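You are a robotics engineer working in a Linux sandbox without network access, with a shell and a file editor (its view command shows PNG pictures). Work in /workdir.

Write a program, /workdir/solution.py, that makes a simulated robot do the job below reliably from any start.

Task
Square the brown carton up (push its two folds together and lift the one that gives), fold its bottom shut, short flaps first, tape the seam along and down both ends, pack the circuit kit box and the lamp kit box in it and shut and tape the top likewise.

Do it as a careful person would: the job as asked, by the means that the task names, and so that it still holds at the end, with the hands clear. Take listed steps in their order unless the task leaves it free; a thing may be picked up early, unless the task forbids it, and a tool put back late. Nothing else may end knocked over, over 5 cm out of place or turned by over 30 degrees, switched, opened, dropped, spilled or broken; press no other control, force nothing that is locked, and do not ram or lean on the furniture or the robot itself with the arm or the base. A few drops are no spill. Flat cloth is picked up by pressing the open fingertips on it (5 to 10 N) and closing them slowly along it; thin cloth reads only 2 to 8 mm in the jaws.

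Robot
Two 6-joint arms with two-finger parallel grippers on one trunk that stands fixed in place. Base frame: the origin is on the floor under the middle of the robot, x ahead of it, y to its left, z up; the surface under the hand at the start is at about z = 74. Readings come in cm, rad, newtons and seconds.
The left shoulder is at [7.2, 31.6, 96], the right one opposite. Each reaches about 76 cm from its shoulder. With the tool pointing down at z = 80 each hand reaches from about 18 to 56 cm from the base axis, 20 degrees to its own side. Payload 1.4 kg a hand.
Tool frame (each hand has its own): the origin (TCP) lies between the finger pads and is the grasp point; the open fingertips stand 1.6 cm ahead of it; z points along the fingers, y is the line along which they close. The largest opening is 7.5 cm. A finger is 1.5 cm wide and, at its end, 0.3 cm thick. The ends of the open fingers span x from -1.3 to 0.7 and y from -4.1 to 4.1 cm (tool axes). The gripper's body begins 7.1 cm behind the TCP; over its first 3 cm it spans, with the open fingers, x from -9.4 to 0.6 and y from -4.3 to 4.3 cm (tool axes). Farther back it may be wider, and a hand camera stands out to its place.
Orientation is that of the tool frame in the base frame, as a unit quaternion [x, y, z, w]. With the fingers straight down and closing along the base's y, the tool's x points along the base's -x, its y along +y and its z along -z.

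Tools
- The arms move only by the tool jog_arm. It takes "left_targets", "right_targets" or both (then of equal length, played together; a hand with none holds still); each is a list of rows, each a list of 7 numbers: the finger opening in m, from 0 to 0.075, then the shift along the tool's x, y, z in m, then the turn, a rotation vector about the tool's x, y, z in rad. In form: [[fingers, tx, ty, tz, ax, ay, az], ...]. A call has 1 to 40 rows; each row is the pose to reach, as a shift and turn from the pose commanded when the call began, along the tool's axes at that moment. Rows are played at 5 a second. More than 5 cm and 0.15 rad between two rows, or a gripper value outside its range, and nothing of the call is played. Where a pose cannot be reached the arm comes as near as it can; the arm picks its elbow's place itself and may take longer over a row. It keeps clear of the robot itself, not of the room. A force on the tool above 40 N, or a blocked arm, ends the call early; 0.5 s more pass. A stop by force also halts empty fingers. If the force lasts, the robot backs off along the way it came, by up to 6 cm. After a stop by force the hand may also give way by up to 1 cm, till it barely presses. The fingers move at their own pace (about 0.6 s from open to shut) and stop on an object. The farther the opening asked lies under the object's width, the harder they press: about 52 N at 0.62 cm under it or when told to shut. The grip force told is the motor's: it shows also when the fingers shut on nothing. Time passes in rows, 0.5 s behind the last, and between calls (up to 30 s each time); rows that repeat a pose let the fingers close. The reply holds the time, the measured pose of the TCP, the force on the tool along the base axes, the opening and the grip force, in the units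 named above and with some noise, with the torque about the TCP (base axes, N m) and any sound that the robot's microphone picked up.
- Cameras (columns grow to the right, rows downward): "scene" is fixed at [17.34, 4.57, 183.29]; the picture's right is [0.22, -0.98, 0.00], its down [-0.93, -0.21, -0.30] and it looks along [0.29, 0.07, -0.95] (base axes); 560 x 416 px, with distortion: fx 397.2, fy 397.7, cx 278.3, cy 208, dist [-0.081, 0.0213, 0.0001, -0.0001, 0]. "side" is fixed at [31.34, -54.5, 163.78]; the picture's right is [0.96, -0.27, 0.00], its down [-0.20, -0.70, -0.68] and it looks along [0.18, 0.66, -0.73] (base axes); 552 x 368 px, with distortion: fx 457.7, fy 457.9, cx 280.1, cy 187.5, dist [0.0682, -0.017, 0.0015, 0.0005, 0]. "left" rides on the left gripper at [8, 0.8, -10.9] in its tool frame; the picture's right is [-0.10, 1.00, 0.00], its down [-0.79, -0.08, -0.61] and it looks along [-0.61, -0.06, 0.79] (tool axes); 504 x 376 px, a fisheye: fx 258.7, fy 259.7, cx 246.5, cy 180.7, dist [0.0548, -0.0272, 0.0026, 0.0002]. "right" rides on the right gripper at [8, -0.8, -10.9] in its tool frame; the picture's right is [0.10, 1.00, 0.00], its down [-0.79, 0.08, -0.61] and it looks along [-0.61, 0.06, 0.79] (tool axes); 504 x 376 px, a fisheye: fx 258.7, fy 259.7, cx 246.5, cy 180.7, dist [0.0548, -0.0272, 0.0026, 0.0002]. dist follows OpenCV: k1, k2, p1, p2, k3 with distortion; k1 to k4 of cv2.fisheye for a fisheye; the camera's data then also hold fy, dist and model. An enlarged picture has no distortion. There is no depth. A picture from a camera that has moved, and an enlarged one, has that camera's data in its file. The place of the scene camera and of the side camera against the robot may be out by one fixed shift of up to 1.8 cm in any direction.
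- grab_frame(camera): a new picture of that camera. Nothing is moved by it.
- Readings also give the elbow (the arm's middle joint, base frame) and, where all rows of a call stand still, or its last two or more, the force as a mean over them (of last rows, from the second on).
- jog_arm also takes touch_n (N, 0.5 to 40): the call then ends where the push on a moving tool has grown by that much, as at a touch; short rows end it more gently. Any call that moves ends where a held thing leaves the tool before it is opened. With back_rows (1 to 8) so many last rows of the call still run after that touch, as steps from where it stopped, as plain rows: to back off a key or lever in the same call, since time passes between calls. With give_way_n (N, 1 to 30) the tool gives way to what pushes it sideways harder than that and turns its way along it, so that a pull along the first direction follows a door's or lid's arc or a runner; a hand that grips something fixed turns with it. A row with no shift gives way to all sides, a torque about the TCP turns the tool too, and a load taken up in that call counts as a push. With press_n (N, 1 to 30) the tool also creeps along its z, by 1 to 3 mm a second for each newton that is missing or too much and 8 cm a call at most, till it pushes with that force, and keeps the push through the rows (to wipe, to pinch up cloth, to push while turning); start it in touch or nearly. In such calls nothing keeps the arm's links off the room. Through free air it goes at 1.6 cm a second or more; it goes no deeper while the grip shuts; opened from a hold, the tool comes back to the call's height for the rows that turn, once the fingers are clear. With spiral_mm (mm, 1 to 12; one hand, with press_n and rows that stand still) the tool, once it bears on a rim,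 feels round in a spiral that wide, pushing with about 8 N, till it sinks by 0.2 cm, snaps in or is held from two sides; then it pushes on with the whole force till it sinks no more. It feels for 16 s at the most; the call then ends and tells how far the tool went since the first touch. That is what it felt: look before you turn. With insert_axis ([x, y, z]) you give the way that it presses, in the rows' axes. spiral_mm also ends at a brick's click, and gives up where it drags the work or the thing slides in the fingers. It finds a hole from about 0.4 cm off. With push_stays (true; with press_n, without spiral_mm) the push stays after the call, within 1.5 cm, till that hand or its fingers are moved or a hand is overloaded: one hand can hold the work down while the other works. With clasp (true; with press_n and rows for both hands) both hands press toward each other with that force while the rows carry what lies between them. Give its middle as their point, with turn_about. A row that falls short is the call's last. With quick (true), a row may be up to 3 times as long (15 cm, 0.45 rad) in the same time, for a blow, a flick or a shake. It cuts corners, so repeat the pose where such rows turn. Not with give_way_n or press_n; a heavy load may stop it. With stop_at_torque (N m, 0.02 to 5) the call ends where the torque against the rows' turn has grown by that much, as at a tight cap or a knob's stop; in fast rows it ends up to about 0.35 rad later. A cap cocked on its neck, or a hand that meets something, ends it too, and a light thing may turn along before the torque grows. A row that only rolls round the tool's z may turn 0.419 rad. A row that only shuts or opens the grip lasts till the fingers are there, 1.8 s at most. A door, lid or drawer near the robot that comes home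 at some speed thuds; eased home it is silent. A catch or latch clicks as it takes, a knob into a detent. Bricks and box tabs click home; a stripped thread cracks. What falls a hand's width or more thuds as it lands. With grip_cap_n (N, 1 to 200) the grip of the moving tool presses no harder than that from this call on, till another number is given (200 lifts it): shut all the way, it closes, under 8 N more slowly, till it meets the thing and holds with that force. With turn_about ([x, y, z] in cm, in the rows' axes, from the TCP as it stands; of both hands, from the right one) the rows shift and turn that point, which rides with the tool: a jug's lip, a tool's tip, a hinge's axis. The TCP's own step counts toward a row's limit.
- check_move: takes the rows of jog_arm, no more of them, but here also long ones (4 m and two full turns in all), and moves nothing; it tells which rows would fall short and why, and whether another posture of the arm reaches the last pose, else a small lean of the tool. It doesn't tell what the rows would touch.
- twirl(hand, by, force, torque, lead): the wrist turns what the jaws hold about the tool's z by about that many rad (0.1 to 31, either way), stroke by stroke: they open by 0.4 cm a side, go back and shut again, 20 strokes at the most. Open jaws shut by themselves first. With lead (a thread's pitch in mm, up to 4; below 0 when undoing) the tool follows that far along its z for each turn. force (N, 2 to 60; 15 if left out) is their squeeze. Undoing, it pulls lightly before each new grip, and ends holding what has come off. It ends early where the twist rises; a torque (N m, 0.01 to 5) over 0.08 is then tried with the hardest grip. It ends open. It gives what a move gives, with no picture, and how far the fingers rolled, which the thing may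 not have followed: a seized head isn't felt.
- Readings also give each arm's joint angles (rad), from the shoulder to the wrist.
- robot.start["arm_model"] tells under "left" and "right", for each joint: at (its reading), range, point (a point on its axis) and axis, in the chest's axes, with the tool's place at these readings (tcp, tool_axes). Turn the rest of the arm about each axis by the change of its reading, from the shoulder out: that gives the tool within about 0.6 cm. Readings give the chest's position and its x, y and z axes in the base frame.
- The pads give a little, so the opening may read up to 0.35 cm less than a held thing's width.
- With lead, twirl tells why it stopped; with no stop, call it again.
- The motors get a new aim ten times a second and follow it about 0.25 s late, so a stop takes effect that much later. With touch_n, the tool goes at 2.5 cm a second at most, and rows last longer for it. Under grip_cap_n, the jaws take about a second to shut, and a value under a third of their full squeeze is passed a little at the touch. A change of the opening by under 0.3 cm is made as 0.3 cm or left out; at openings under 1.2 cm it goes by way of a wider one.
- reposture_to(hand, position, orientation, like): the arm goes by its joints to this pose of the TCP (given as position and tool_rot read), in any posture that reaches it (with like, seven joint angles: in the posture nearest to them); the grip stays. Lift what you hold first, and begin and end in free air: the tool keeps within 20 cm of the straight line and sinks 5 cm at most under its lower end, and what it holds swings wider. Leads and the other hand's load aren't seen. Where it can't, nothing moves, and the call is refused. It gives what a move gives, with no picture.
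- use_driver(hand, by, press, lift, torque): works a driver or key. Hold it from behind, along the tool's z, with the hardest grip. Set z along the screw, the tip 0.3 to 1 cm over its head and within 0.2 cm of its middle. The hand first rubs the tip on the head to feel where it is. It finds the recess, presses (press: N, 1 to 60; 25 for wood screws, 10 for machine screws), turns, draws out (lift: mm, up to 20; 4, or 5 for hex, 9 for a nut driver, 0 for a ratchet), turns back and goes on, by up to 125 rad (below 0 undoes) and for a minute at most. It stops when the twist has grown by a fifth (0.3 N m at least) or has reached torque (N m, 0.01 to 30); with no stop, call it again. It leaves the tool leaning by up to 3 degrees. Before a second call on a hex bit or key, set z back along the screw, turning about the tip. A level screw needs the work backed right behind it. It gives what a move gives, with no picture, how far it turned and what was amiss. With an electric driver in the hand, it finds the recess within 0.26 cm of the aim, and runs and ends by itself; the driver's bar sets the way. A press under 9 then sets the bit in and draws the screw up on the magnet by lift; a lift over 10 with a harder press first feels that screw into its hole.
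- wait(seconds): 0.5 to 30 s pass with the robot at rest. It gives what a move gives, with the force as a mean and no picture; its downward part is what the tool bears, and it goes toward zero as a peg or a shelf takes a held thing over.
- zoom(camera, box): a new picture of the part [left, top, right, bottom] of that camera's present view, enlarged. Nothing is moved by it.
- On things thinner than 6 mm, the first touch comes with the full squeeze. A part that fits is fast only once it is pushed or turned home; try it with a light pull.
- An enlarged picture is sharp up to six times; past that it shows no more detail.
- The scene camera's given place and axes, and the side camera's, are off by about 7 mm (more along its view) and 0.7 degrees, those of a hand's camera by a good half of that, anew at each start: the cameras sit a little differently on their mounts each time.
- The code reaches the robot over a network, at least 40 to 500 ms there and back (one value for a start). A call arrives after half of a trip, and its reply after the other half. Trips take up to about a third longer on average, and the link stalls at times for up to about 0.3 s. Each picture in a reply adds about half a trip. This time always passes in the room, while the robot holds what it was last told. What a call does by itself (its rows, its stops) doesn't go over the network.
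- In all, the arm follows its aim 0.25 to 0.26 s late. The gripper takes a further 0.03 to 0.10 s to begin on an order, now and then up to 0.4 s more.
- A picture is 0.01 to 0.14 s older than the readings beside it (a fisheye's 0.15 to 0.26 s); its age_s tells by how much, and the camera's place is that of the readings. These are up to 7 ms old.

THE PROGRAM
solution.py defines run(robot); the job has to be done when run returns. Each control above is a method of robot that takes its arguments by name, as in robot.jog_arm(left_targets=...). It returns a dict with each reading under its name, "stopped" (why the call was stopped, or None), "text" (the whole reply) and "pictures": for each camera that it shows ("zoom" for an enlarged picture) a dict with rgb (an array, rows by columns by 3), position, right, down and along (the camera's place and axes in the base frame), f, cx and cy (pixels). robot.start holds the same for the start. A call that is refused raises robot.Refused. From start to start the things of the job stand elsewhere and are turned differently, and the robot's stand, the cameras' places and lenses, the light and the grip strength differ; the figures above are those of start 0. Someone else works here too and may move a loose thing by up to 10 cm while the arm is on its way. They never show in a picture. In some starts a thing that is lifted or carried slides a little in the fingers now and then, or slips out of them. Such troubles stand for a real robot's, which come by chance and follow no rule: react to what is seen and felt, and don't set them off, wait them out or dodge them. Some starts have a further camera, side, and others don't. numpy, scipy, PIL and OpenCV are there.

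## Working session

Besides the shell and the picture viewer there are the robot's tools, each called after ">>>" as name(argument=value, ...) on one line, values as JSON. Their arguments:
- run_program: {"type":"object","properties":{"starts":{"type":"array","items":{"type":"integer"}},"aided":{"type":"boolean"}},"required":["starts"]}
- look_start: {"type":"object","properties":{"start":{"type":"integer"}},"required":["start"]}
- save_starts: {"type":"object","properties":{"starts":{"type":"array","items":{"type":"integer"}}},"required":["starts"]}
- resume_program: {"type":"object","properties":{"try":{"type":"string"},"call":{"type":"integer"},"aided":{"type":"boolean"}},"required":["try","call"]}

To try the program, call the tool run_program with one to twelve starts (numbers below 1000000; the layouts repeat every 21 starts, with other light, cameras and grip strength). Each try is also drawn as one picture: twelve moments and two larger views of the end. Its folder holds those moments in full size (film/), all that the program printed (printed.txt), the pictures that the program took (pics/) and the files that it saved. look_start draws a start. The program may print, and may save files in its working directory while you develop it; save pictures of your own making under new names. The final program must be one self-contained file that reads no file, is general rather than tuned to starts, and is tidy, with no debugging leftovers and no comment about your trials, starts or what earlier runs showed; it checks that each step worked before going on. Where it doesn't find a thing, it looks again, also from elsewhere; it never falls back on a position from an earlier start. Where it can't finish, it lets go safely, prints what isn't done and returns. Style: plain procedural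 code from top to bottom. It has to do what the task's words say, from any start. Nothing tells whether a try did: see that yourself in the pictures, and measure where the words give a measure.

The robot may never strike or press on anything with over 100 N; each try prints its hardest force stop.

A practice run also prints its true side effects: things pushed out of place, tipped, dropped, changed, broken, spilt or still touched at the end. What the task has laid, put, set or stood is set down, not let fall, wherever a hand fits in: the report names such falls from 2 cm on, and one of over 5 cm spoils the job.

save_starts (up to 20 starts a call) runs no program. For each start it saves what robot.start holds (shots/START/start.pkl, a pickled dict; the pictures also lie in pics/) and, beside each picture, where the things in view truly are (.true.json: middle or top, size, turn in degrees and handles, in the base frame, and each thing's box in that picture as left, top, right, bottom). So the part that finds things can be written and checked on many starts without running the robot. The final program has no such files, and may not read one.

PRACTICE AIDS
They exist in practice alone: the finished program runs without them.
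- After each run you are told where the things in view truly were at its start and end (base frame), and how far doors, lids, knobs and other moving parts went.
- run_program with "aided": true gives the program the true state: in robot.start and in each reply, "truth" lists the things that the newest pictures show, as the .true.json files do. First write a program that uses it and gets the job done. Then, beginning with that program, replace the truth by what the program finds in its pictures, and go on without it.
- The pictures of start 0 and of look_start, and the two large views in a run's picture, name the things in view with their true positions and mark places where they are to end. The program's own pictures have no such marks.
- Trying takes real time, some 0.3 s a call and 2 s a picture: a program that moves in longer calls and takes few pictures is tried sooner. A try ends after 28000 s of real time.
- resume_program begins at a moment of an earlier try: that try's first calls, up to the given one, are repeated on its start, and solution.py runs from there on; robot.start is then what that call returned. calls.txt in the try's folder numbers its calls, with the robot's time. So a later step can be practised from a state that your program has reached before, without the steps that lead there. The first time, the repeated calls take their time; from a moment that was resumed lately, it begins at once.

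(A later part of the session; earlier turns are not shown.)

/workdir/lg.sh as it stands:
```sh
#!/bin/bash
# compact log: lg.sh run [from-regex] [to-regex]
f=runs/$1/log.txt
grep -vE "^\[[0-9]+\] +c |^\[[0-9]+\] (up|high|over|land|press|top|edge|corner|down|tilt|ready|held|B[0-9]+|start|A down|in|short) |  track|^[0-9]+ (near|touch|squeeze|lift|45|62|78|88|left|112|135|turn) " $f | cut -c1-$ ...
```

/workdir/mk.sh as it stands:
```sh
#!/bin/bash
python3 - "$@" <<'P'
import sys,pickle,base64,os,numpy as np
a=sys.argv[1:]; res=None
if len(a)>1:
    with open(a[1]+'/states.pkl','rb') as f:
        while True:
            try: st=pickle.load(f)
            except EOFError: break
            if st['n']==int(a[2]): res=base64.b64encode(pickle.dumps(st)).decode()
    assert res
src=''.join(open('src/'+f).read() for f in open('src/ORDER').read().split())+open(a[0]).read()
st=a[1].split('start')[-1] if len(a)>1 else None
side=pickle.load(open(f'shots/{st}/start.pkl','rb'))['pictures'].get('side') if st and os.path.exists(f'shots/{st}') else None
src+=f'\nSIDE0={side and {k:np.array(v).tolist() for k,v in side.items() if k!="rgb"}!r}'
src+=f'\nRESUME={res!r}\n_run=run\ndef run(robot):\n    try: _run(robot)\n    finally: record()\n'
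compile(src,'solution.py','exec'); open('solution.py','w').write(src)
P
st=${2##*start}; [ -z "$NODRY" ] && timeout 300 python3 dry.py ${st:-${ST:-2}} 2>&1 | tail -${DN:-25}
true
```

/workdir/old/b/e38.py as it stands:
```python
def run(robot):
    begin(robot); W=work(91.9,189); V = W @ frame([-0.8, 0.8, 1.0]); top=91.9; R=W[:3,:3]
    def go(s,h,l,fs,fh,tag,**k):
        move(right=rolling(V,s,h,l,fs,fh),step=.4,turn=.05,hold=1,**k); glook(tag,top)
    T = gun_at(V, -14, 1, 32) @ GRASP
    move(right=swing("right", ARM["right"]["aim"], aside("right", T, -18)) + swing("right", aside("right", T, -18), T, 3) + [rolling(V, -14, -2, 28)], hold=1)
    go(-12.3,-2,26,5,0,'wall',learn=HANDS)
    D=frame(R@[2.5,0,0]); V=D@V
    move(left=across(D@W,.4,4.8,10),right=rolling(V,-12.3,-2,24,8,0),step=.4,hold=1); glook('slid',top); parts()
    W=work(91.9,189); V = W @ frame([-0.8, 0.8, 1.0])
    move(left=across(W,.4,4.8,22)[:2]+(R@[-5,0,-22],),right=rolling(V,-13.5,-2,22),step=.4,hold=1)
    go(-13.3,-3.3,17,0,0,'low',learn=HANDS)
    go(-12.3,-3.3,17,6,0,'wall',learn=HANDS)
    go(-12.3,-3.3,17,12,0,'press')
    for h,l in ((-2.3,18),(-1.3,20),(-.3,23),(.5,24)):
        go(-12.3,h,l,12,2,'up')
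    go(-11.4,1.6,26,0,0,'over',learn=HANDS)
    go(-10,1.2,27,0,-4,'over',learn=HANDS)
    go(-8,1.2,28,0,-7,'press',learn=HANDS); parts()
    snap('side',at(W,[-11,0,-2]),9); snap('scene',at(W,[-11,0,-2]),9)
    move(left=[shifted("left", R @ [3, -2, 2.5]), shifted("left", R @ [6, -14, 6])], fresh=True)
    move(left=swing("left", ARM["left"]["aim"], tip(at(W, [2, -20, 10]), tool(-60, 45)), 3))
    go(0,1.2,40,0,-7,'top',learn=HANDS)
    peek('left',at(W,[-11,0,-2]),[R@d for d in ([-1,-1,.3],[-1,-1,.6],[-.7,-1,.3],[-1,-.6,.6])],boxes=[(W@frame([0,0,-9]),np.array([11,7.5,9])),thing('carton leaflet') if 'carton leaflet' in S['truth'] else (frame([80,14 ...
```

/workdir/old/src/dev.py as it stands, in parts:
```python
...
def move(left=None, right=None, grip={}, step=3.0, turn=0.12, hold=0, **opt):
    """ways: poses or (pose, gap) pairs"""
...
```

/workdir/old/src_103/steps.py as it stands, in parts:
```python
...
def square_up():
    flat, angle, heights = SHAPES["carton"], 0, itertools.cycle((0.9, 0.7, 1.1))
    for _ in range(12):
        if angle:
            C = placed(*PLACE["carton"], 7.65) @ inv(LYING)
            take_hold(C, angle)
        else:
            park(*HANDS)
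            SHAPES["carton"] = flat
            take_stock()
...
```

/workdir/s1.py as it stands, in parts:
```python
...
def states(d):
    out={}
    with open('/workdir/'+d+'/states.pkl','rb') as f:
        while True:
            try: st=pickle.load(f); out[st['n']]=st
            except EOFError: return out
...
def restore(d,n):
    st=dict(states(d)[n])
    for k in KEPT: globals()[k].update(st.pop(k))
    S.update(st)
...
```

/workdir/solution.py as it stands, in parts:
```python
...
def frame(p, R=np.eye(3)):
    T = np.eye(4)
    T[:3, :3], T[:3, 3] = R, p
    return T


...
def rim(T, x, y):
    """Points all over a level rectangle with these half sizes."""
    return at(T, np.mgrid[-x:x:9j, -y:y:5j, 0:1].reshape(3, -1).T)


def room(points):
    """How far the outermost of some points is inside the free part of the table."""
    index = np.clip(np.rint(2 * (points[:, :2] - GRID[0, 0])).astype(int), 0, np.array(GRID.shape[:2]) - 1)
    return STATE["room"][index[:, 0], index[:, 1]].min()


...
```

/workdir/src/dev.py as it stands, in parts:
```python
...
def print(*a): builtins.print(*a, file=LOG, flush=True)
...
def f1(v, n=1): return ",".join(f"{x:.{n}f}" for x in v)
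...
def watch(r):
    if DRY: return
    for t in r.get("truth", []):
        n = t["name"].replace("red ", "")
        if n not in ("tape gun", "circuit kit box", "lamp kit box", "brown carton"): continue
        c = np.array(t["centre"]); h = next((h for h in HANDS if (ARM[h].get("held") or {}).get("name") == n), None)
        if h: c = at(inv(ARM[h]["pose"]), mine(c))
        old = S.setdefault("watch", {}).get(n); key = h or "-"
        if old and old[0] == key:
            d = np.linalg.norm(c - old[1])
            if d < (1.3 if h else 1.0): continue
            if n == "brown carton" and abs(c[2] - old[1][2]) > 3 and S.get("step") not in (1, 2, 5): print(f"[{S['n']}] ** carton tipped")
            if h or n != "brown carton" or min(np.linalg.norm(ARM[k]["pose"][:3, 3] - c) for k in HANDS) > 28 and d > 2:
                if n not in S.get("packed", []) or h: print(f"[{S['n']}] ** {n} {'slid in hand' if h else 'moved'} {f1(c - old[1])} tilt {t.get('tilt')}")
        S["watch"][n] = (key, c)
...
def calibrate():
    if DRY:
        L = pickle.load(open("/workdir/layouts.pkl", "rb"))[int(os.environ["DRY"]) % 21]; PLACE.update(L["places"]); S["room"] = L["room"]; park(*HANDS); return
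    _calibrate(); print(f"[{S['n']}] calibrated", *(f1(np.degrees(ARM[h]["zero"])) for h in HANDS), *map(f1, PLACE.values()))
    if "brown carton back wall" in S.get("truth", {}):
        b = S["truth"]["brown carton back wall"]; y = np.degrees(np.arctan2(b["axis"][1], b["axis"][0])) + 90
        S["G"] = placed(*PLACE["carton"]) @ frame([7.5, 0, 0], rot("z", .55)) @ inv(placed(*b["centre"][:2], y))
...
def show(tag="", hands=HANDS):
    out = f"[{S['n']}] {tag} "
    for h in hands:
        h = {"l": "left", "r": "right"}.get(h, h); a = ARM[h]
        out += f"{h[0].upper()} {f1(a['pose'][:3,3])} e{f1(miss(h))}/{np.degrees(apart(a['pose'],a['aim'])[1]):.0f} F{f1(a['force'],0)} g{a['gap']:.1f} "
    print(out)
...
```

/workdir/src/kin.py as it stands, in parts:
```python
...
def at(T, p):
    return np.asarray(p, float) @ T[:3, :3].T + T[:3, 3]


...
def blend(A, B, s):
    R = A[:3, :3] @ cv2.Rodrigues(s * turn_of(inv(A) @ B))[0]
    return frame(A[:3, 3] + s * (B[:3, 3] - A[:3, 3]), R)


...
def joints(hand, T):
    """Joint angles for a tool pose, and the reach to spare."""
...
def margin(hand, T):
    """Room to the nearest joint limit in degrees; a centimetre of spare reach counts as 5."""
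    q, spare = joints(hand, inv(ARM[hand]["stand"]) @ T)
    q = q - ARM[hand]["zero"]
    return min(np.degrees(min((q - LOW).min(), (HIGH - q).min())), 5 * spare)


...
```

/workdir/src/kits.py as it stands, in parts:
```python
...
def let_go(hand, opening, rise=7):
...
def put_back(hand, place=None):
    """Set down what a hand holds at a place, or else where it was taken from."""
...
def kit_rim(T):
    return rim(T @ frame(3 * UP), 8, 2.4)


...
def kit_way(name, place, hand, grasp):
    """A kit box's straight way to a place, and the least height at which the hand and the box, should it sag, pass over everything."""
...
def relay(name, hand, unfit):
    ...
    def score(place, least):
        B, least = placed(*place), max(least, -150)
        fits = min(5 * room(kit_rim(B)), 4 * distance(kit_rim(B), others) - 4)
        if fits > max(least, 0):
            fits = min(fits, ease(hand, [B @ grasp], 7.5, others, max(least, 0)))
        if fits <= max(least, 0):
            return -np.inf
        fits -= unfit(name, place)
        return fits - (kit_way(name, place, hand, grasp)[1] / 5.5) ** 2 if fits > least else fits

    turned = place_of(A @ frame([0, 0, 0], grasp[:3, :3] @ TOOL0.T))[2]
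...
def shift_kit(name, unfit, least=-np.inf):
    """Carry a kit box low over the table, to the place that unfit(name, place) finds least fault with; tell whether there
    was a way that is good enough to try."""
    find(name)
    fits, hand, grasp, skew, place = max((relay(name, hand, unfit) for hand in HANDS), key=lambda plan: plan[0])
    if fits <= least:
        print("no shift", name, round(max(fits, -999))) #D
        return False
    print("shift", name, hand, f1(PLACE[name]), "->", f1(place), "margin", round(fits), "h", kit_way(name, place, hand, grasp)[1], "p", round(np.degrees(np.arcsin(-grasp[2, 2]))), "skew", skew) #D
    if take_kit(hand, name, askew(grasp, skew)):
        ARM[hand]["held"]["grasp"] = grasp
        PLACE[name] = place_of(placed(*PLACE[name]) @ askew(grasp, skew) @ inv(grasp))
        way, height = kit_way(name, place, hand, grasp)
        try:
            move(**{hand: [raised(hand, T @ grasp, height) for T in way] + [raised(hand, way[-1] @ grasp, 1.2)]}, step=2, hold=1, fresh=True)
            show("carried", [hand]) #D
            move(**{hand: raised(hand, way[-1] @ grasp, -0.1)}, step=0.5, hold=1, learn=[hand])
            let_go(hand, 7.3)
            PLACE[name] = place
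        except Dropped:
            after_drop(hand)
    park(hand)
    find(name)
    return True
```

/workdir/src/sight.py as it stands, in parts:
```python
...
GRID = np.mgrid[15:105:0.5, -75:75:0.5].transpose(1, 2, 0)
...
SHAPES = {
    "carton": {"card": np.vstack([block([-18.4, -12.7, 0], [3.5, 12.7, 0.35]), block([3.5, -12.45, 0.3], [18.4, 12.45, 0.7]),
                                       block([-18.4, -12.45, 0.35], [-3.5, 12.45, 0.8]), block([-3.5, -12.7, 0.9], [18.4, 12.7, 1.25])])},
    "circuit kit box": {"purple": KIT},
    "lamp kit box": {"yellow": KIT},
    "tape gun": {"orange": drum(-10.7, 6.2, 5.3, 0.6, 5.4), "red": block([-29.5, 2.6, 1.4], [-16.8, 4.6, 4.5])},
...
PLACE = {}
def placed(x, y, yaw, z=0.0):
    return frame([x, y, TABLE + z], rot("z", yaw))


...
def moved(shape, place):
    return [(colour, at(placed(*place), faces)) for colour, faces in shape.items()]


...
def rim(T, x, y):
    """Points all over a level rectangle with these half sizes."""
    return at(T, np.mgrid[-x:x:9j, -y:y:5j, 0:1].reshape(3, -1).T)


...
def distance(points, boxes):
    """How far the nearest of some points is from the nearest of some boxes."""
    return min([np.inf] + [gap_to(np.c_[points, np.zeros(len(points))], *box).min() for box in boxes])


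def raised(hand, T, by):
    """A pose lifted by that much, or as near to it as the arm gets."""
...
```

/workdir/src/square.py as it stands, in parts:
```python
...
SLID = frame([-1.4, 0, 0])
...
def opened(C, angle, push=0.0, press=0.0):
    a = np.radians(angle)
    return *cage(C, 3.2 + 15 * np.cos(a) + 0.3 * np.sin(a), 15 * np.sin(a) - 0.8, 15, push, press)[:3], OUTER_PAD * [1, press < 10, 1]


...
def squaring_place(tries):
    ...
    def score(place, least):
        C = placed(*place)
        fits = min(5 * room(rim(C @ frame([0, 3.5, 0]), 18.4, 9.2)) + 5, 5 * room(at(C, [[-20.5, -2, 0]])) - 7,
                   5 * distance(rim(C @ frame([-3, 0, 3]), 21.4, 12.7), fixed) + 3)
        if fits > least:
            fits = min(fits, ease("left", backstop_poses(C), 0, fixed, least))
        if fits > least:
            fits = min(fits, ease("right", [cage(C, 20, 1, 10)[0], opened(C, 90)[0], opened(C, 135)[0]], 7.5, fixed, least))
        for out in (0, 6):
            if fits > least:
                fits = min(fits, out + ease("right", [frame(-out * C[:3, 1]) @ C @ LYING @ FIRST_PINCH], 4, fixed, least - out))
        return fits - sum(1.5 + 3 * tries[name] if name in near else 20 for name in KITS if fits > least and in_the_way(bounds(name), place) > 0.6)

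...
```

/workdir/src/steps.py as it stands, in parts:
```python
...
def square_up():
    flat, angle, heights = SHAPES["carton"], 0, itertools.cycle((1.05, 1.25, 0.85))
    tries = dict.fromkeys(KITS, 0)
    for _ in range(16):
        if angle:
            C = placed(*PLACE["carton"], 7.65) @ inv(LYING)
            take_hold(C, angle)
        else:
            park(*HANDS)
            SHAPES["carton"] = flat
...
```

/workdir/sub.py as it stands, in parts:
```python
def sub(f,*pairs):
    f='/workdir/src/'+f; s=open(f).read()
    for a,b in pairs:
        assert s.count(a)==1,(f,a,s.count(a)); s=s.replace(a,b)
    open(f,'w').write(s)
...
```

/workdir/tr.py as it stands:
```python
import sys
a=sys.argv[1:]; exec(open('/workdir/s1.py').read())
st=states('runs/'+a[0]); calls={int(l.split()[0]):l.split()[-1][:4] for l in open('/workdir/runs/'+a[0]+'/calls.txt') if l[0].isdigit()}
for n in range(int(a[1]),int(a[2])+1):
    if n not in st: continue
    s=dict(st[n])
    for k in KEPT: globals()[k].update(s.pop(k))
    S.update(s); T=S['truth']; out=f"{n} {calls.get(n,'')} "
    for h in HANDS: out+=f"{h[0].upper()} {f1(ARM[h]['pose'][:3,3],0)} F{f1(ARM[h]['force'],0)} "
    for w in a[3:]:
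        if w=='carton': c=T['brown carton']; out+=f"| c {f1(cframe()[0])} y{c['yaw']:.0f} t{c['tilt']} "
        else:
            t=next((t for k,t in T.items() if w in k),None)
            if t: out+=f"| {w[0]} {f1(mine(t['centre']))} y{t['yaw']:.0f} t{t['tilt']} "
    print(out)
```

View /workdir/v/a.jpg

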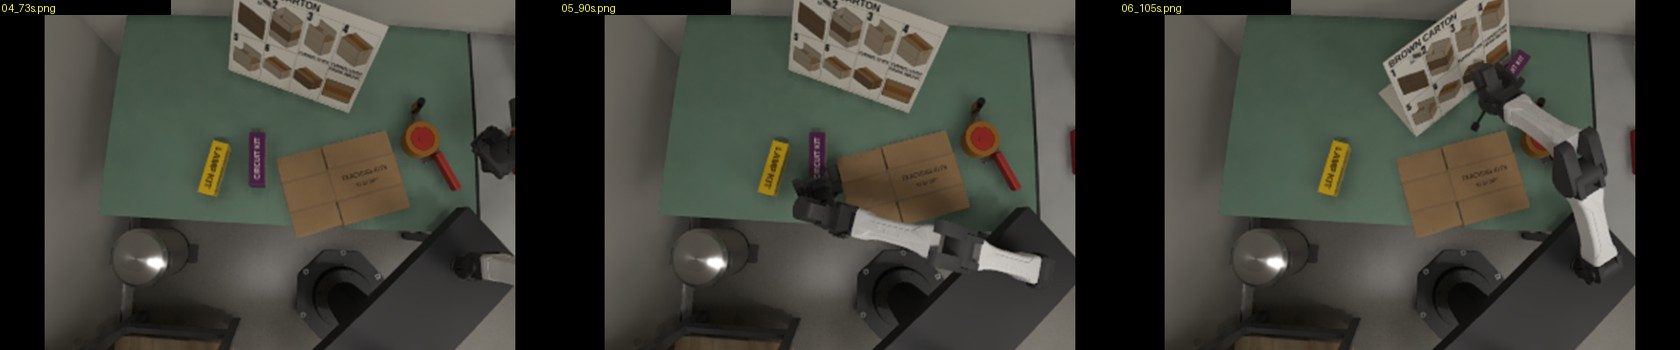

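```bash
cd /workdir && python3 - <<'E'
exec(open('s1.py').read())
L=pickle.load(open('/workdir/layouts.pkl','rb'))
ims=[]
for i in range(21):
    r=L[i]['room']; im=np.zeros(r.shape+(3,),np.uint8); im[r>0]=(90,160,90)
    T={}
    for f in glob.glob(f'/workdir/shots/{i}/pics/*.true.json'):
        j=json.load(open(f)); j=j if isinstance(j,list) else j.get('things',j)
        for t in j: T[t['name']]=t
    for n,c in (('carton leaflet',(255,255,255)),('scrap tray',(255,100,100))):
        if n in T:
            t=T[n]; P=at(placed(*t['centre'][:2],t['yaw']),np.array([[1,1,0],[1,-1,0],[-1,-1,0],[-1,1,0]])*np.array(t['size'])/2)
            cv2.polylines(im,[np.rint(2*(P[:,:2]-GRID[0,0])[:,::-1]).astype(np.int32)],True,c,1)
    for n,p in L[i]['places'].items():
        for c,faces in moved(SHAPES[n],p):
            for q in faces: cv2.fillConvexPoly(im,np.rint(2*(q[:,:2]-GRID[0,0])[:,::-1]).astype(np.int32),{'card':(60,100,160),'purple':(160,0,160),'yellow':(0,220,220),'orange':(0,120,255),'red':(0,0,255)}[c])
    im=im[::-1,::-1].copy(); cv2.putText(im,str(i),(5,20),0,0.7,(0,255,255),2); ims.append(im)
ims+=[ims[0]*0]*3
cv2.imwrite('/workdir/v/a.jpg',np.vstack([np.hstack(ims[i:i+6]) for i in range(0,24,6)]))
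E
```

```text
(no output)
```

View /workdir/v/a.jpg

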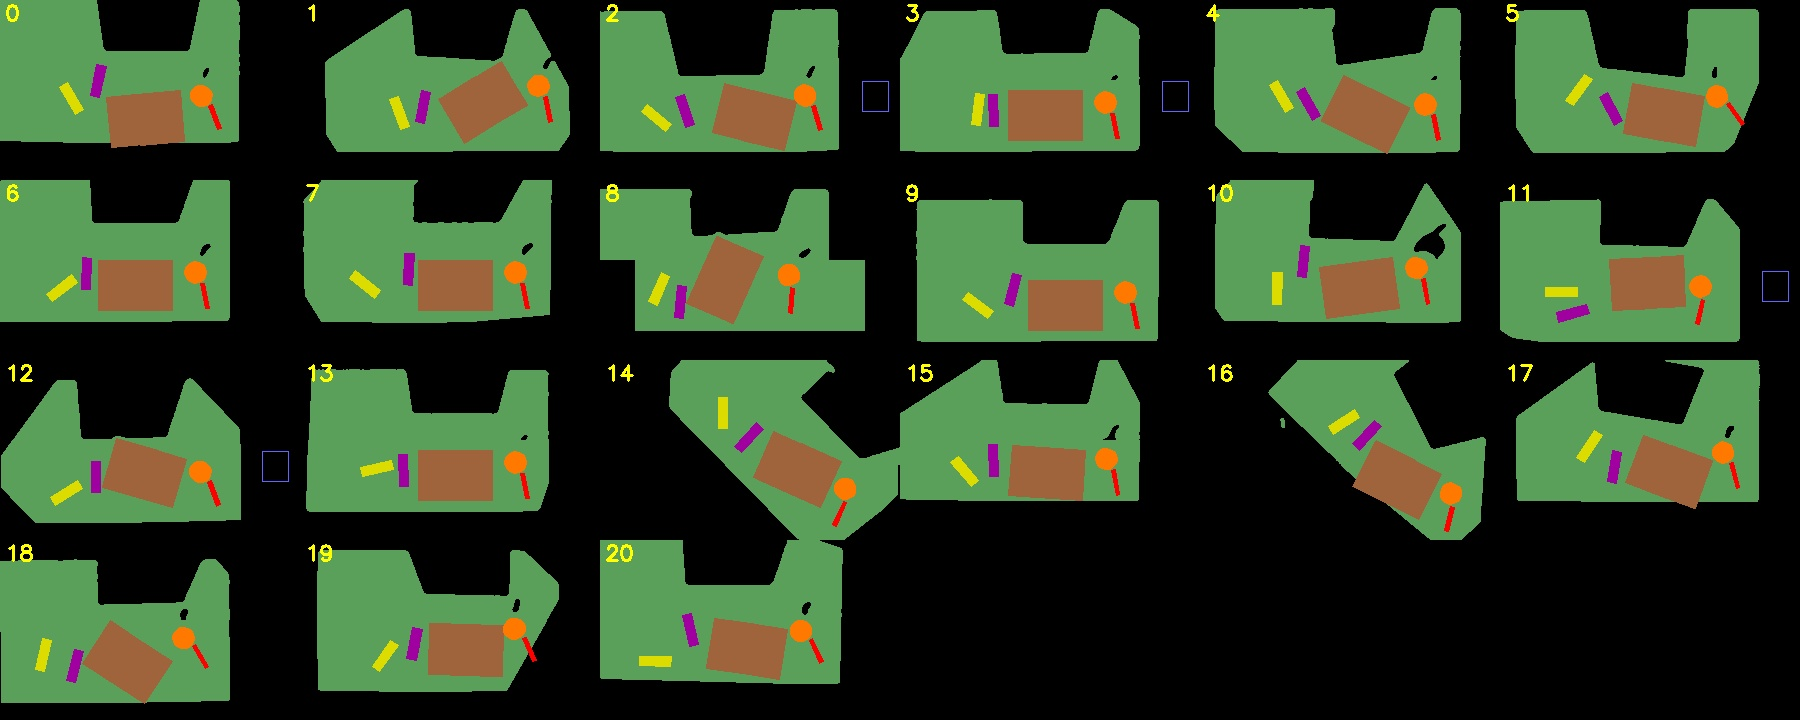

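```bash
cd /workdir && python3 - <<'E'
exec(open('s1.py').read())
for d in sorted(glob.glob('/workdir/runs/09[3-9]_*')+glob.glob('/workdir/runs/10*_*')):
    try: st=states(d[9:])
    except Exception as e: continue
    for name in ('carton leaflet','scrap tray'):
        last=None
        for n in sorted(st):
            t=st[n].get('truth',{}).get(name)
            if not t: continue
            v=np.array([*t['centre'][:2],t['yaw']])
            if last is not None and np.abs(v-last).max()>1: print(d[14:],name,n,st[n].get('step'),f1(v-last))
            last=v
E
du -sh runs; df -h /workdir | tail -1
```

```text
096_start16 carton leaflet 68 1 3.6,1.1,-2.0
096_start16 carton leaflet 69 1 2.9,2.5,1.0
096_start8 carton leaflet 186 4 3.4,1.4,-3.0
108_start58 carton leaflet 55 1 2.7,-8.0,20.0
108_start58 carton leaflet 57 1 -11.6,3.6,41.0
12G	runs
/dev/vda        252G   15G   67G  18% /
```

```bash
cd /workdir && W=200 ./lg.sh 096_start16 | sed -n 1,22p; python3 tr.py 096_start16 66 70 circuit leaflet;  python3 tr.py 096_start8 183 188 carton gun leaflet; grep -n "tape at\|line up\|gun pitch" runs/096_start8/log.txt
```

```text
==== [0] find the things
[39] calibrated -1.7,-0.9,0.3,-3.2,1.8,-1.0 -0.7,0.7,0.4,0.6,-1.5,-6.6 44.4,-25.0,-117.8 67.2,-10.2,-43.3 74.0,1.3,-58.2 46.4,-61.2,-16.7
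==== [39] square the carton up
square at 44.5,-24.9,-117.8 -> 50.0,-24.0,-79.0 margin 8
shift circuit kit box left 67.1,-10.1,-42.8 -> 66.0,-3.0,-53.8 margin 14 h 2.5 p 35
  locate ['purple'] 0.12,0.13,0.92 0.62
  confirm circuit kit box -0.00,0.02,-0.09 -0.07,-0.19,-0.90
[50] gripped L 63.3,-6.7,78.5 e0.2,-0.2,0.2/1 F-10,6,2 g4.7 
[51] carried L 62.3,1.8,79.4 e-0.4,0.4,-0.1/2 F-0,-0,1 g4.7 
drag ((-14, -9, 0), (8, 9, 0)) margin 12
[97] end c 50.0,-17.0,81.8 y-77 t0 wall 91 91 b(lrfb) 0 - 0 0 t(lrfb) 0 - 0 0
tube 50.1,-16.9,-77.9,90.7 0.11,0.16,0.63,0.78 1.0
==== [99] stand it bottom up
fold at 46.0,-16.0,-105.0 margin 11.0
[102] at flap R 41.3,-22.7,89.1 e-0.3,0.1,-0.2/1 F-2,-0,3 g4.0 
[103] pinch R 41.7,-22.9,95.2 e0.1,-0.1,-0.1/2 F1,0,-4 g0.3 
[106] turned R 52.1,-21.9,97.4 e-0.3,-0.1,-0.4/1 F8,-2,1 g0.3 
==== [109] fold the bottom shut
flaps 45.8,-15.3,-106.3,0.0,-1.4 0.09,0.10,0.50,2.00,1.28 0.67
[121] pinched L 46.5,-9.1,93.0 e-0.8,-0.2,-0.2/2 F-5,3,0 g0.0 R 50.4,-23.1,93.5 e0.6,-0.0,0.5/2 F6,0,2 g0.4 
tape at 45.4,-18.7,-188.0,60.0 margin 10.6
[128] swung R 38.2,-24.1,93.1 e0.0,-0.2,0.2/1 F0,-2,11 g0.4 
66 jog_ L 40,-8,76 F2,-2,6 R 53,-34,76 F-6,-1,14 | c 65.8,-2.8,77.2 y-52 t0 | l 82.6,-41.2,87.3 y-153 t0 
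67 jog_ L 39,-9,76 F2,1,6 R 55,-33,76 F-6,-4,15 | c 65.8,-2.8,77.2 y-52 t0 | l 82.6,-41.2,87.3 y-153 t0 
68 jog_ L 38,-10,76 F-0,2,8 R 57,-31,76 F-8,-4,15 | c 65.8,-2.8,77.2 y-52 t0 | l 86.2,-40.0,87.3 y-155 t0 
69 jog_ L 37,-11,76 F-1,5,10 R 59,-30,76 F-9,-3,15 | c 65.8,-2.8,77.2 y-52 t0 | l 89.1,-37.5,87.3 y-154 t0 
70 jog_ L 37,-11,76 F-1,4,11 R 59,-30,76 F-9,-2,17 | c 65.8,-2.8,77.2 y-52 t0 | l 89.3,-37.3,87.3 y-154 t0 
183 zoom L 34,-5,93 F2,-2,12 R 24,-48,99 F2,-1,0 | c 38.7,-3.9,86.6 y-165 t90 | g 65.2,5.2,76.9 y-168 t0 | l 87.4,7.9,87.3 y-87 t0 
184 zoom L 34,-5,93 F2,-2,12 R 24,-48,99 F2,-1,0 | c 38.7,-3.9,86.6 y-165 t90 | g 65.2,5.2,76.9 y-168 t0 | l 87.4,7.9,87.3 y-87 t0 
185 zoom L 34,-5,93 F2,-2,12 R 24,-48,99 F2,-1,0 | c 38.7,-3.9,86.6 y-165 t90 | g 65.2,5.2,76.9 y-168 t0 | l 87.4,7.9,87.3 y-87 t0 
186 jog_ L 34,-5,93 F0,-1,11 R 55,-11,88 F6,-1,10 | c 38.5,-3.1,86.6 y-165 t90 | g 65.2,5.2,76.9 y-168 t0 | l 90.8,9.3,87.3 y-90 t0 
187 zoom L 34,-5,93 F0,-1,11 R 55,-11,88 F6,-1,10 | c 38.5,-3.1,86.6 y-165 t90 | g 65.2,5.2,76.9 y-168 t0 | l 90.8,9.3,87.3 y-90 t0 
188 grab L 34,-5,93 F0,-1,11 R 55,-11,88 F6,-1,10 | c 38.5,-3.1,86.6 y-165 t90 | g 65.2,5.2,76.9 y-168 t0 | l 90.8,9.3,87.3 y-90 t0 
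55:tape at 40.0,-5.3,-168.0,54.0 margin 8.0
79:gun pitch 54 margin 10.5
97:gun pitch 75 margin -114.4
115:gun pitch 75 margin -114.4
133:gun pitch 75 margin -114.4
151:gun pitch 75 margin -114.4
169:gun pitch 75 margin -114.4
187:gun pitch 75 margin -114.4
```

```bash
cd /workdir && python3 - <<'E'
exec(open('s1.py').read())
for d,n in (('runs/096_start16',45),('runs/108_start58',45)):
    restore(d,n)
    for p in ((50,-24,-79),(52,-22,-107),(44.5,-24.9,-117.8)):
        C=placed(*p); print(d,p,room(rim(C @ frame([0, 3.5, 0]), 18.4, 9.2)))
E
grep -n "def squaring_place" -A12 runs/096_start16/solution.py | head -20; cat dry.py | head -60; cat dry_sum.sh all.sh
```

```text
runs/096_start16 (50, -24, -79) 0.5
runs/096_start16 (52, -22, -107) 1.0
runs/096_start16 (44.5, -24.9, -117.8) 3.5968997
runs/108_start58 (50, -24, -79) -0.7
runs/108_start58 (52, -22, -107) 1.5
runs/108_start58 (44.5, -24.9, -117.8) 3.5968997
1112:def squaring_place():
1113-    """Where the flat carton is best squared up: where it lies, unless a place nearby is much better."""
1114-    now = PLACE["carton"]
1115-    near = [name for name in KITS if min(np.linalg.norm(PLACE[name][:2] - BASE[hand][:2]) for hand in HANDS) < 62]
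1116-    fixed = obstacles("carton", *near)
1117-
1118-    def score(place, least):
1119-        C = placed(*place)
1120-        fits = min(5 * room(rim(C @ frame([0, 3.5, 0]), 18.4, 9.2)) + 5, 5 * distance(rim(C @ frame([-3, 0, 3]), 21.4, 12.7), fixed) + 3)
1121-        if fits > least:
1122-            fits = min(fits, ease("left", backstop_poses(C), 0, fixed, least))
1123-        if fits > least:
1124-            fits = min(fits, ease("right", [cage(C, 20, 1, 10)[0], opened(C, 90)[0], opened(C, 135)[0]], 7.5, fixed, least))
import runpy,numpy as np,pickle,json,glob,os,sys,builtins
d='/tmp/dry'+sys.argv[1]; os.makedirs(d,exist_ok=True); os.chdir(d); open('log.txt','w').close(); open('states.pkl','w').close()
os.environ["DRY"]=sys.argv[1]; g={}; exec(open('/workdir/solution.py').read(),g)
st=sys.argv[1]
start=pickle.load(open(f'/workdir/shots/{st}/start.pkl','rb'))
start['truth']=[t for f in glob.glob(f'/workdir/shots/{st}/pics/*.true.json') for t in json.load(open(f))['things']]
class Fake:
    class Refused(Exception): pass
    def __getattr__(s,n):
        def f(**k):
            out={}
            for h,a in g['ARM'].items():
                T=a['sent']; grip=k[h+'_targets'][-1][0]*100 if h+'_targets' in k else a['grip']
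                if h+'_targets' in k:
                    rows=np.array([[0]*7]+k[h+'_targets']); Ds=[g['twist'](np.r_[r[1:4]*100,r[4:]]) for r in rows]; T=T@Ds[-1]
                    for A,B in zip(Ds,Ds[1:]):
                        d,an=g['apart'](A,B)
                        if d>5 or an>.15: builtins.print('!! row too long',g['S']['n'],h,round(d,1),round(an,2))
                out.update({h+'_position':T[:3,3],h+'_tool_rot':g['Rotation'].from_matrix(T[:3,:3]).as_quat(),h+'_finger_gap':grip if grip>.1 or not g['S'].get('width') else g['S']['width']})
            return {**out,**{k:v for k,v in start.items() if 'joint' in k or 'force' in k},'stopped':None,'text':'','pictures':{**start['pictures'],'zoom':start['pictures']['scene']}}
        return f
r=Fake(); r.start=start
g['print']=lambda *a: builtins.print(*a) if str(a[0]).startswith(('!!','Stopped')) or 'margin' in map(str,a) else None
g['run'](r); builtins.print('dry ok, calls to',g['S']['n'])
#!/bin/bash
W=1500 ./all.sh $@ > /tmp/all.txt 2>&1; python3 - <<'P'
import re,os
for l in sorted(open('/tmp/all.txt'),key=lambda l:int(l.split()[1])):
    p=l.strip().split(' | ')
    print(' | '.join([p[0]]+[re.sub(r' skew 0| left| circuit| lamp','',x) for x in p[1:] if re.match(os.environ.get('R','sq|shift|!!|Stop|no shift|Trace'),x)]+[p[-1][:12]])[:int(os.environ.get('C',500))])
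P
#!/bin/bash
export OMP_NUM_THREADS=1
one() { python3 dry.py $1 2>&1 | python3 -c "
import sys,re
o=[]
for l in sys.stdin:
    l=l.strip(); l=re.sub(r'\.\d+(?=[, ]|$)','',l) if not l.startswith('!!') else l
    l=re.sub(r'\[\(.*','',l).replace(' margin ',' m').replace(' kit box','').replace('square at','sq').replace('tape at','T').replace('fold at','F').replace('gun pitch','g').replace('dry ok, calls to','ok')
    o.append(l[:70])
print('== $1',' | '.join(o)[:${W:-900}])"; }
export -f one
printf '%s\n' ${@:-$(seq 0 20)} | xargs -P2 -I{} bash -c 'one {}'
```

```bash
cd /workdir && cat sub.py && python3 - <<'E'
exec(open('sub.py').read())
sub('steps.py',('(1.05, 1.25, 0.85)','(0.9, 0.7, 1.1)'))
sub('sight.py',('np.mgrid[-x:x:9j, -y:y:5j, 0:1]','np.mgrid[-x:x:np.ceil(x + 1) * 1j, -y:y:np.ceil(y + 1) * 1j, 0:1]'))
sub('square.py',('''        fits = min(5 * room(rim(C @ frame([0, 3.5, 0]), 18.4, 9.2)) + 5, 5 * room(at(C, [[-20.5, -2, 0]])) - 7,
                   5 * distance(rim(C @ frame([-3, 0, 3]), 21.4, 12.7), fixed) + 3)
''','''        fits = min(5 * room(at(C, [[-20.5, -2, 0]])) - 7, 5 * distance(rim(C @ frame([-3, 0, 3]), 21.4, 12.7), fixed) + 3)
        for s in (1, 0.7, 0.35):
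            if fits > least:
                fits = min(fits, 5 * room(rim(blend(placed(*now), C, s) @ frame([0, 3.5, 0]), 18.4, 9.2)) + 15 - 10 * s)
'''))
sub('kits.py',('''        return fits - (kit_way(name, place, hand, grasp)[1] / 5.5) ** 2 if fits > least else fits
''','''        if fits > least:
            way, height = kit_way(name, place, hand, grasp)
            fits -= (height / 5.5) ** 2 - 40 * min(0, *(room(kit_rim(T)) for T in way[1:]))
        return fits
'''),
('''            move(**{hand: [raised(hand, T @ grasp, height) for T in way] + [raised(hand, way[-1] @ grasp, 1.2)]}, step=2, hold=1, fresh=True)
            show("carried", [hand]) #D
            move(**{hand: raised(hand, way[-1] @ grasp, -0.1)}, step=0.5, hold=1, learn=[hand])
            let_go(hand, 7.3)
            PLACE[name] = place
''','''            if move(**{hand: [raised(hand, T @ grasp, height) for T in way] + [raised(hand, way[-1] @ grasp, 1.2)]}, step=2, hold=1, fresh=True):
                put_back(hand)
            else:
                show("carried", [hand]) #D
                move(**{hand: raised(hand, way[-1] @ grasp, -0.1)}, step=0.5, hold=1, learn=[hand])
                let_go(hand, 7.3)
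                PLACE[name] = place
'''))
sub('dev.py',('"lamp kit box", "brown carton"): continue','"lamp kit box", "brown carton", "carton leaflet", "scrap tray"): continue'))
E
NODRY=1 ./mk.sh none.py && time R='sq|shift|!!|Stop|no shift|Trace' C=330 ./dry_sum.sh
```

```text
def sub(f,*pairs):
    f='/workdir/src/'+f; s=open(f).read()
    for a,b in pairs:
        assert s.count(a)==1,(f,a,s.count(a)); s=s.replace(a,b)
    open(f,'w').write(s)
def swap(f,start,end,text):
    f='/workdir/src/'+f; s=open(f).read(); a=s.index(start); b=s.index(end,a+1) if end else len(s)
    open(f,'w').write(s[:a]+text+s[b:])
== 0 sq 45,1,-85 -> 48,4,-72 m12 | shift 64,25,-12 -> 57,24,-6 m17 h 2 p 55 | ok 278
== 1 sq 53,-16,-59 -> 56,-14,-72 m10 | shift 51,13,169 -> 39,33,185 m13 h 10 p 85 | ok 276
== 2 sq 46,-2,-104 -> 44,-4,-114 m12 | ok 267
== 3 sq 47,2,-90 -> 47,2,-90 m9 | shift 50,35,173 -> 51,42,169 m17 h 2 p 85 | shift 49,28,2 -> 48,54,4 m13 h 10 p 85 | ok 278
== 4 sq 47,-7,-116 -> 46,-8,-114 m10 | shift 52,20,-151 -> 39,30,-230 m17 h 2 p 85 | ok 275
== 5 sq 47,-7,-100 -> 46,-6,-100 m10 | shift 50,19,28 -> 42,30,25 m17 h 2 p 85 | shift 59,35,144 -> 57,36,136 m18 h 2 p 55 | ok 285
== 6 sq 52,7,-90 -> 48,2,-86 m10 | shift 57,31,-2 -> 51,60,8 m13 h 10 p 70 | shift 51,60,8 -> 48,60,10 m18 h 2 p 70 | ok 286
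== 7 sq 52,-3,-90 -> 52,-3,-90 m10 | shift 60,20,-3 -> 66,27,-2 m16 h 2 p 35 | shift 66,27,-2 -> 57,27,-3 m17 h 2 p 55 | ok 279
== 8 sq 54,12,-24 -> 46,6,-79 m8 | shift 43,34,-5 -> 36,48,56 m4 h 10 p 85 | ok 282
== 9 sq 42,-8,-90 -> 42,8,-100 m12 | shift 42,35,-128 -> 36,45,-128 m17 h 2 p 85 | shift right 49,18,165 -> 66,-6,251 m14 h 5 p 35 skew 20 | !! [49] right m-7.0 clear 10.4 [ 55.  75.  14.  67. -17.  65.] | !! [50] right m-6.1 clear 10.6 [ 55.  74.  14.  67. -17.  65.] | !! [53] right m13.1 clear -0.1 [-41.  -0. 102.  75.   3. -4
== 10 sq 50,-4,-82 -> 50,-4,-82 m10 | shift 64,23,174 -> 63,27,177 m17 h 2 p 55 | shift 63,27,177 -> 57,27,176 m17 h 2 p 55 | ok 278
== 11 sq 53,0,-87 -> 46,6,-72 m10 | shift 38,38,106 -> 30,48,86 m17 h 2 p 85 | ok 280
== 12 sq 48,2,-106 -> 46,2,-100 m9 | shift 46,26,0 -> 63,39,9 m14 h 5 p 35 | shift 63,39,9 -> 57,39,10 m17 h 2 p 55 | ok 285
== 13 sq 47,-3,-90 -> 47,-3,-90 m10 | shift 49,23,2 -> 39,42,70 m13 h 10 p 85 | ok 270
== 14 sq 49,-23,-114 -> 52,-20,-107 m10 | shift 65,0,-42 -> 66,12,-66 m2 h 2 p 45 | shift 66,12,-66 -> 51,-6,-88 m17 h 2 p 45 | shift 78,13,-180 -> 51,-3,-166 m15 h 2 p 35 | ok 305
== 15 sq 48,1,-94 -> 48,1,-94 m9 | shift 54,28,2 -> 60,39,34 m16 h 2 p 70 | shift 60,39,34 -> 57,39,35 m18 h 2 p 55 | ok 279
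== 16 sq 44,-23,-117 -> 48,-18,-114 m9 | shift right 67,-8,-42 -> 69,-18,60 m15 h 5 p 35 skew 20 | !! [47] right m-4.4 clear 17.4 [-11.  40.  44.  92.  45. -85.] | !! [48] right m-2.4 clear 16.1 [-11.  40.  40.  90.  45. -85.] | shift 73,2,123 -> 54,-9,165 m15 h 2 p 35 skew 20 | shift right 69,-18,60 -> 57,-33,21 m15 h 2 p 35 | 
== 17 sq 48,-9,-110 -> 48,-9,-110 m8 | shift 51,17,-10 -> 45,30,-50 m17 h 2 p 85 | shift 61,29,146 -> 57,30,155 m18 h 2 p 55 | ok 278
== 18 sq 43,11,-123 -> 42,-2,-121 m6 | ok 267
== 19 sq 49,-8,-91 -> 48,-6,-86 m10 | shift 52,17,-11 -> 60,36,-18 m13 h 10 p 70 | shift 60,36,-18 -> 57,36,-18 m18 h 2 p 55 | ok 285
== 20 sq 50,1,-98 -> 48,2,-86 m10 | shift 59,29,12 -> 60,33,3 m18 h 2 p 70 | shift 60,33,3 -> 57,33,3 m18 h 2 p 70 | ok 287
real	5m55.292s
user	11m31.771s
sys	0m4.071s
```

```bash
cd /workdir && python3 dry.py 9 2>&1 | cut -c1-200 | head -20; python3 dry.py 16 2>&1 | cut -c1-200 | head -30
```

```text
square at 42.0,-8.0,-90.0 -> 42.0,8.0,-100.0 margin 12
shift lamp kit box left 42.0,35.9,-128.0 -> 36.0,45.0,-128.4 margin 17 h 2.5 p 85 skew 0
shift circuit kit box right 49.9,18.2,165.0 -> 66.0,-6.0,251.8 margin 14 h 5.5 p 35 skew 20
drag ((-14, -3, 0), (14, 3, 0)) margin 12
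!! [49] right margin -7.0 clear 10.4 [ 55.  75.  14.  67. -17.  65.]
!! [50] right margin -6.1 clear 10.6 [ 55.  74.  14.  67. -17.  65.]
fold at 40.0,12.0,-95.0 margin 12.0
!! [53] right margin 13.1 clear -0.1 [-41.  -0. 102.  75.   3. -41.]
!! [55] right margin 37.3 clear 0.2 [ 72.  37. 119. -51. -34. -66.]
tape at 42.2,-10.8,-176.0,54.0 margin 12.0
gun pitch 54 margin 12.0
fold at 38.0,-6.0,-95.0 margin 12.0
slide (-1, 60) margin 12
pack lamp kit box left 78 margin 12 [('l', 88, 5), ('l', 78, 12), ('l', 68, 12), ('r', 88, 12), ('r', 78, 12), ('r', 68, 12)]
carry 10 margin 12
pack circuit kit box right 88 margin -49 [('l', 88, 5), ('l', 78, 12), ('l', 68, 12), ('r', 88, 12), ('r', 78, 12), ('r', 68, 12)]
shift circuit kit box right 66.0,-6.0,251.8 -> 51.0,-21.0,216.3 margin 15 h 2.5 p 35 skew 0
pack circuit kit box right 88 margin 12 [('l', 88, 5), ('l', 78, 12), ('l', 68, 12), ('r', 88, 12), ('r', 78, 12), ('r', 68, 12)]
carry 10 margin 12
fold at 38.0,-6.0,-95.0 margin 12.0
square at 44.7,-23.9,-117.0 -> 48.0,-18.0,-114.0 margin 9
shift circuit kit box right 67.2,-8.7,-42.0 -> 69.0,-18.0,60.8 margin 15 h 5.5 p 35 skew 20
drag ((-14, -9, 0), (8, 9, 0)) margin 12
fold at 46.0,-18.0,-105.0 margin 6.4
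!! [47] right margin -4.4 clear 17.4 [-11.  40.  44.  92.  45. -85.]
!! [48] right margin -2.4 clear 16.1 [-11.  40.  40.  90.  45. -85.]
tape at 47.3,-18.1,-188.0,54.0 margin 6.3
gun pitch 63 margin 10.2
fold at 43.0,-8.0,-125.0 margin -5.8
slide (-1, 60) margin 12
pack circuit kit box right 88 margin -47 [('r', 88, 6), ('r', 78, 12), ('r', 68, 12)]
shift lamp kit box left 73.8,2.8,123.0 -> 54.0,-9.0,165.9 margin 15 h 2.5 p 35 skew 20
pack lamp kit box right 68 margin 8 [('r', 88, 6), ('r', 78, 12), ('r', 68, 12)]
carry 10 margin 12
pack circuit kit box right 88 margin -47 [('r', 88, 6), ('r', 78, 12), ('r', 68, 12)]
slide (-1, 60) margin 12
pack circuit kit box right 68 margin -51 [('r', 78, 12), ('r', 68, 12)]
shift circuit kit box right 69.0,-18.0,60.8 -> 57.0,-33.0,21.6 margin 15 h 2.5 p 35 skew 0
pack circuit kit box right 68 margin 12 [('r', 78, 12), ('r', 68, 12)]
carry 10 margin 12
fold at 49.0,-20.0,-95.0 margin 12.0
slide (-1, 60) margin 12
tape at 47.1,-21.3,-184.0,54.0 margin 9.4
gun pitch 63 margin 9.0
dry ok, calls to 310
```

```bash
cd /workdir && cat > /tmp/dbg.py <<'E'
_p2=play
def play(path,options):
    import traceback
    if DRY and min(margin(h,r['aim']) for h,rows in path.items() for r in rows)<0: builtins.print([f"{f.name}:{f.lineno}" for f in traceback.extract_stack()[-5:-2]], PLACE['carton'], [round(margin('right',r['aim'])) for r in path.get('right',[])])
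    return _p2(path,options)
E
NODRY=1 ./mk.sh /tmp/dbg.py; timeout 100 python3 dry.py 9 2>&1 | cut -c1-300 | head -9
```

```text
square at 42.0,-8.0,-90.0 -> 42.0,8.0,-100.0 margin 12
shift lamp kit box left 42.0,35.9,-128.0 -> 36.0,45.0,-128.4 margin 17 h 2.5 p 85 skew 0
shift circuit kit box right 49.9,18.2,165.0 -> 66.0,-6.0,251.8 margin 14 h 5.5 p 35 skew 20
drag ((-14, -3, 0), (14, 3, 0)) margin 12
['run:2171', 'square_up:2090', 'lean_over:1290'] [  42.    8. -100.] [8, 5, 3, 0, -5, -5, -5, -7, -7, -7, -7, -7, -7, -7, -7, -7, -7, -7, -7, -7, -7, -7, -7, -7, -7, -7, -7, -7]
!! [49] right margin -7.0 clear 10.4 [ 55.  75.  14.  67. -17.  65.]
['run:2171', 'square_up:2090', 'lean_over:1292'] [  42.    8. -100.] [-6, -5, -5, -5, -5, -5, -5, 1, 2, 3, 5, 6, 7, 9, 10, 12, 14, 16, 18, 20, 21, 23, 25, 27, 29, 31, 33]
!! [50] right margin -6.1 clear 10.6 [ 55.  74.  14.  67. -17.  65.]
fold at 40.0,12.0,-95.0 margin 12.0
```

```bash
cd /workdir && python3 - <<'E'
exec(open('s1.py').read())
C=placed(42,8,-100)
for a in (90,112,124,135):
    for X in (C,C@SLID):
        T=opened(X,a)[0]; print(a,round(margin('right',T),1),f1(np.degrees(joints('right',T)[0]),0),round(joints('right',T)[1],2),end=' | ')
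    print()
E
```

```text
90 37.3 49,36,76,42,-14,59 7.46 | 90 31.6 50,39,71,45,-14,60 6.33 | 
112 16.1 52,50,54,51,-15,62 3.22 | 112 10.1 53,54,46,55,-16,63 2.03 | 
124 6.5 53,60,40,56,-16,63 1.3 | 124 0.4 54,70,20,66,-16,64 0.08 | 
135 -5.1 55,75,14,67,-16,64 -0.16 | 135 -7.0 55,75,14,67,-17,65 -1.41 | 
```

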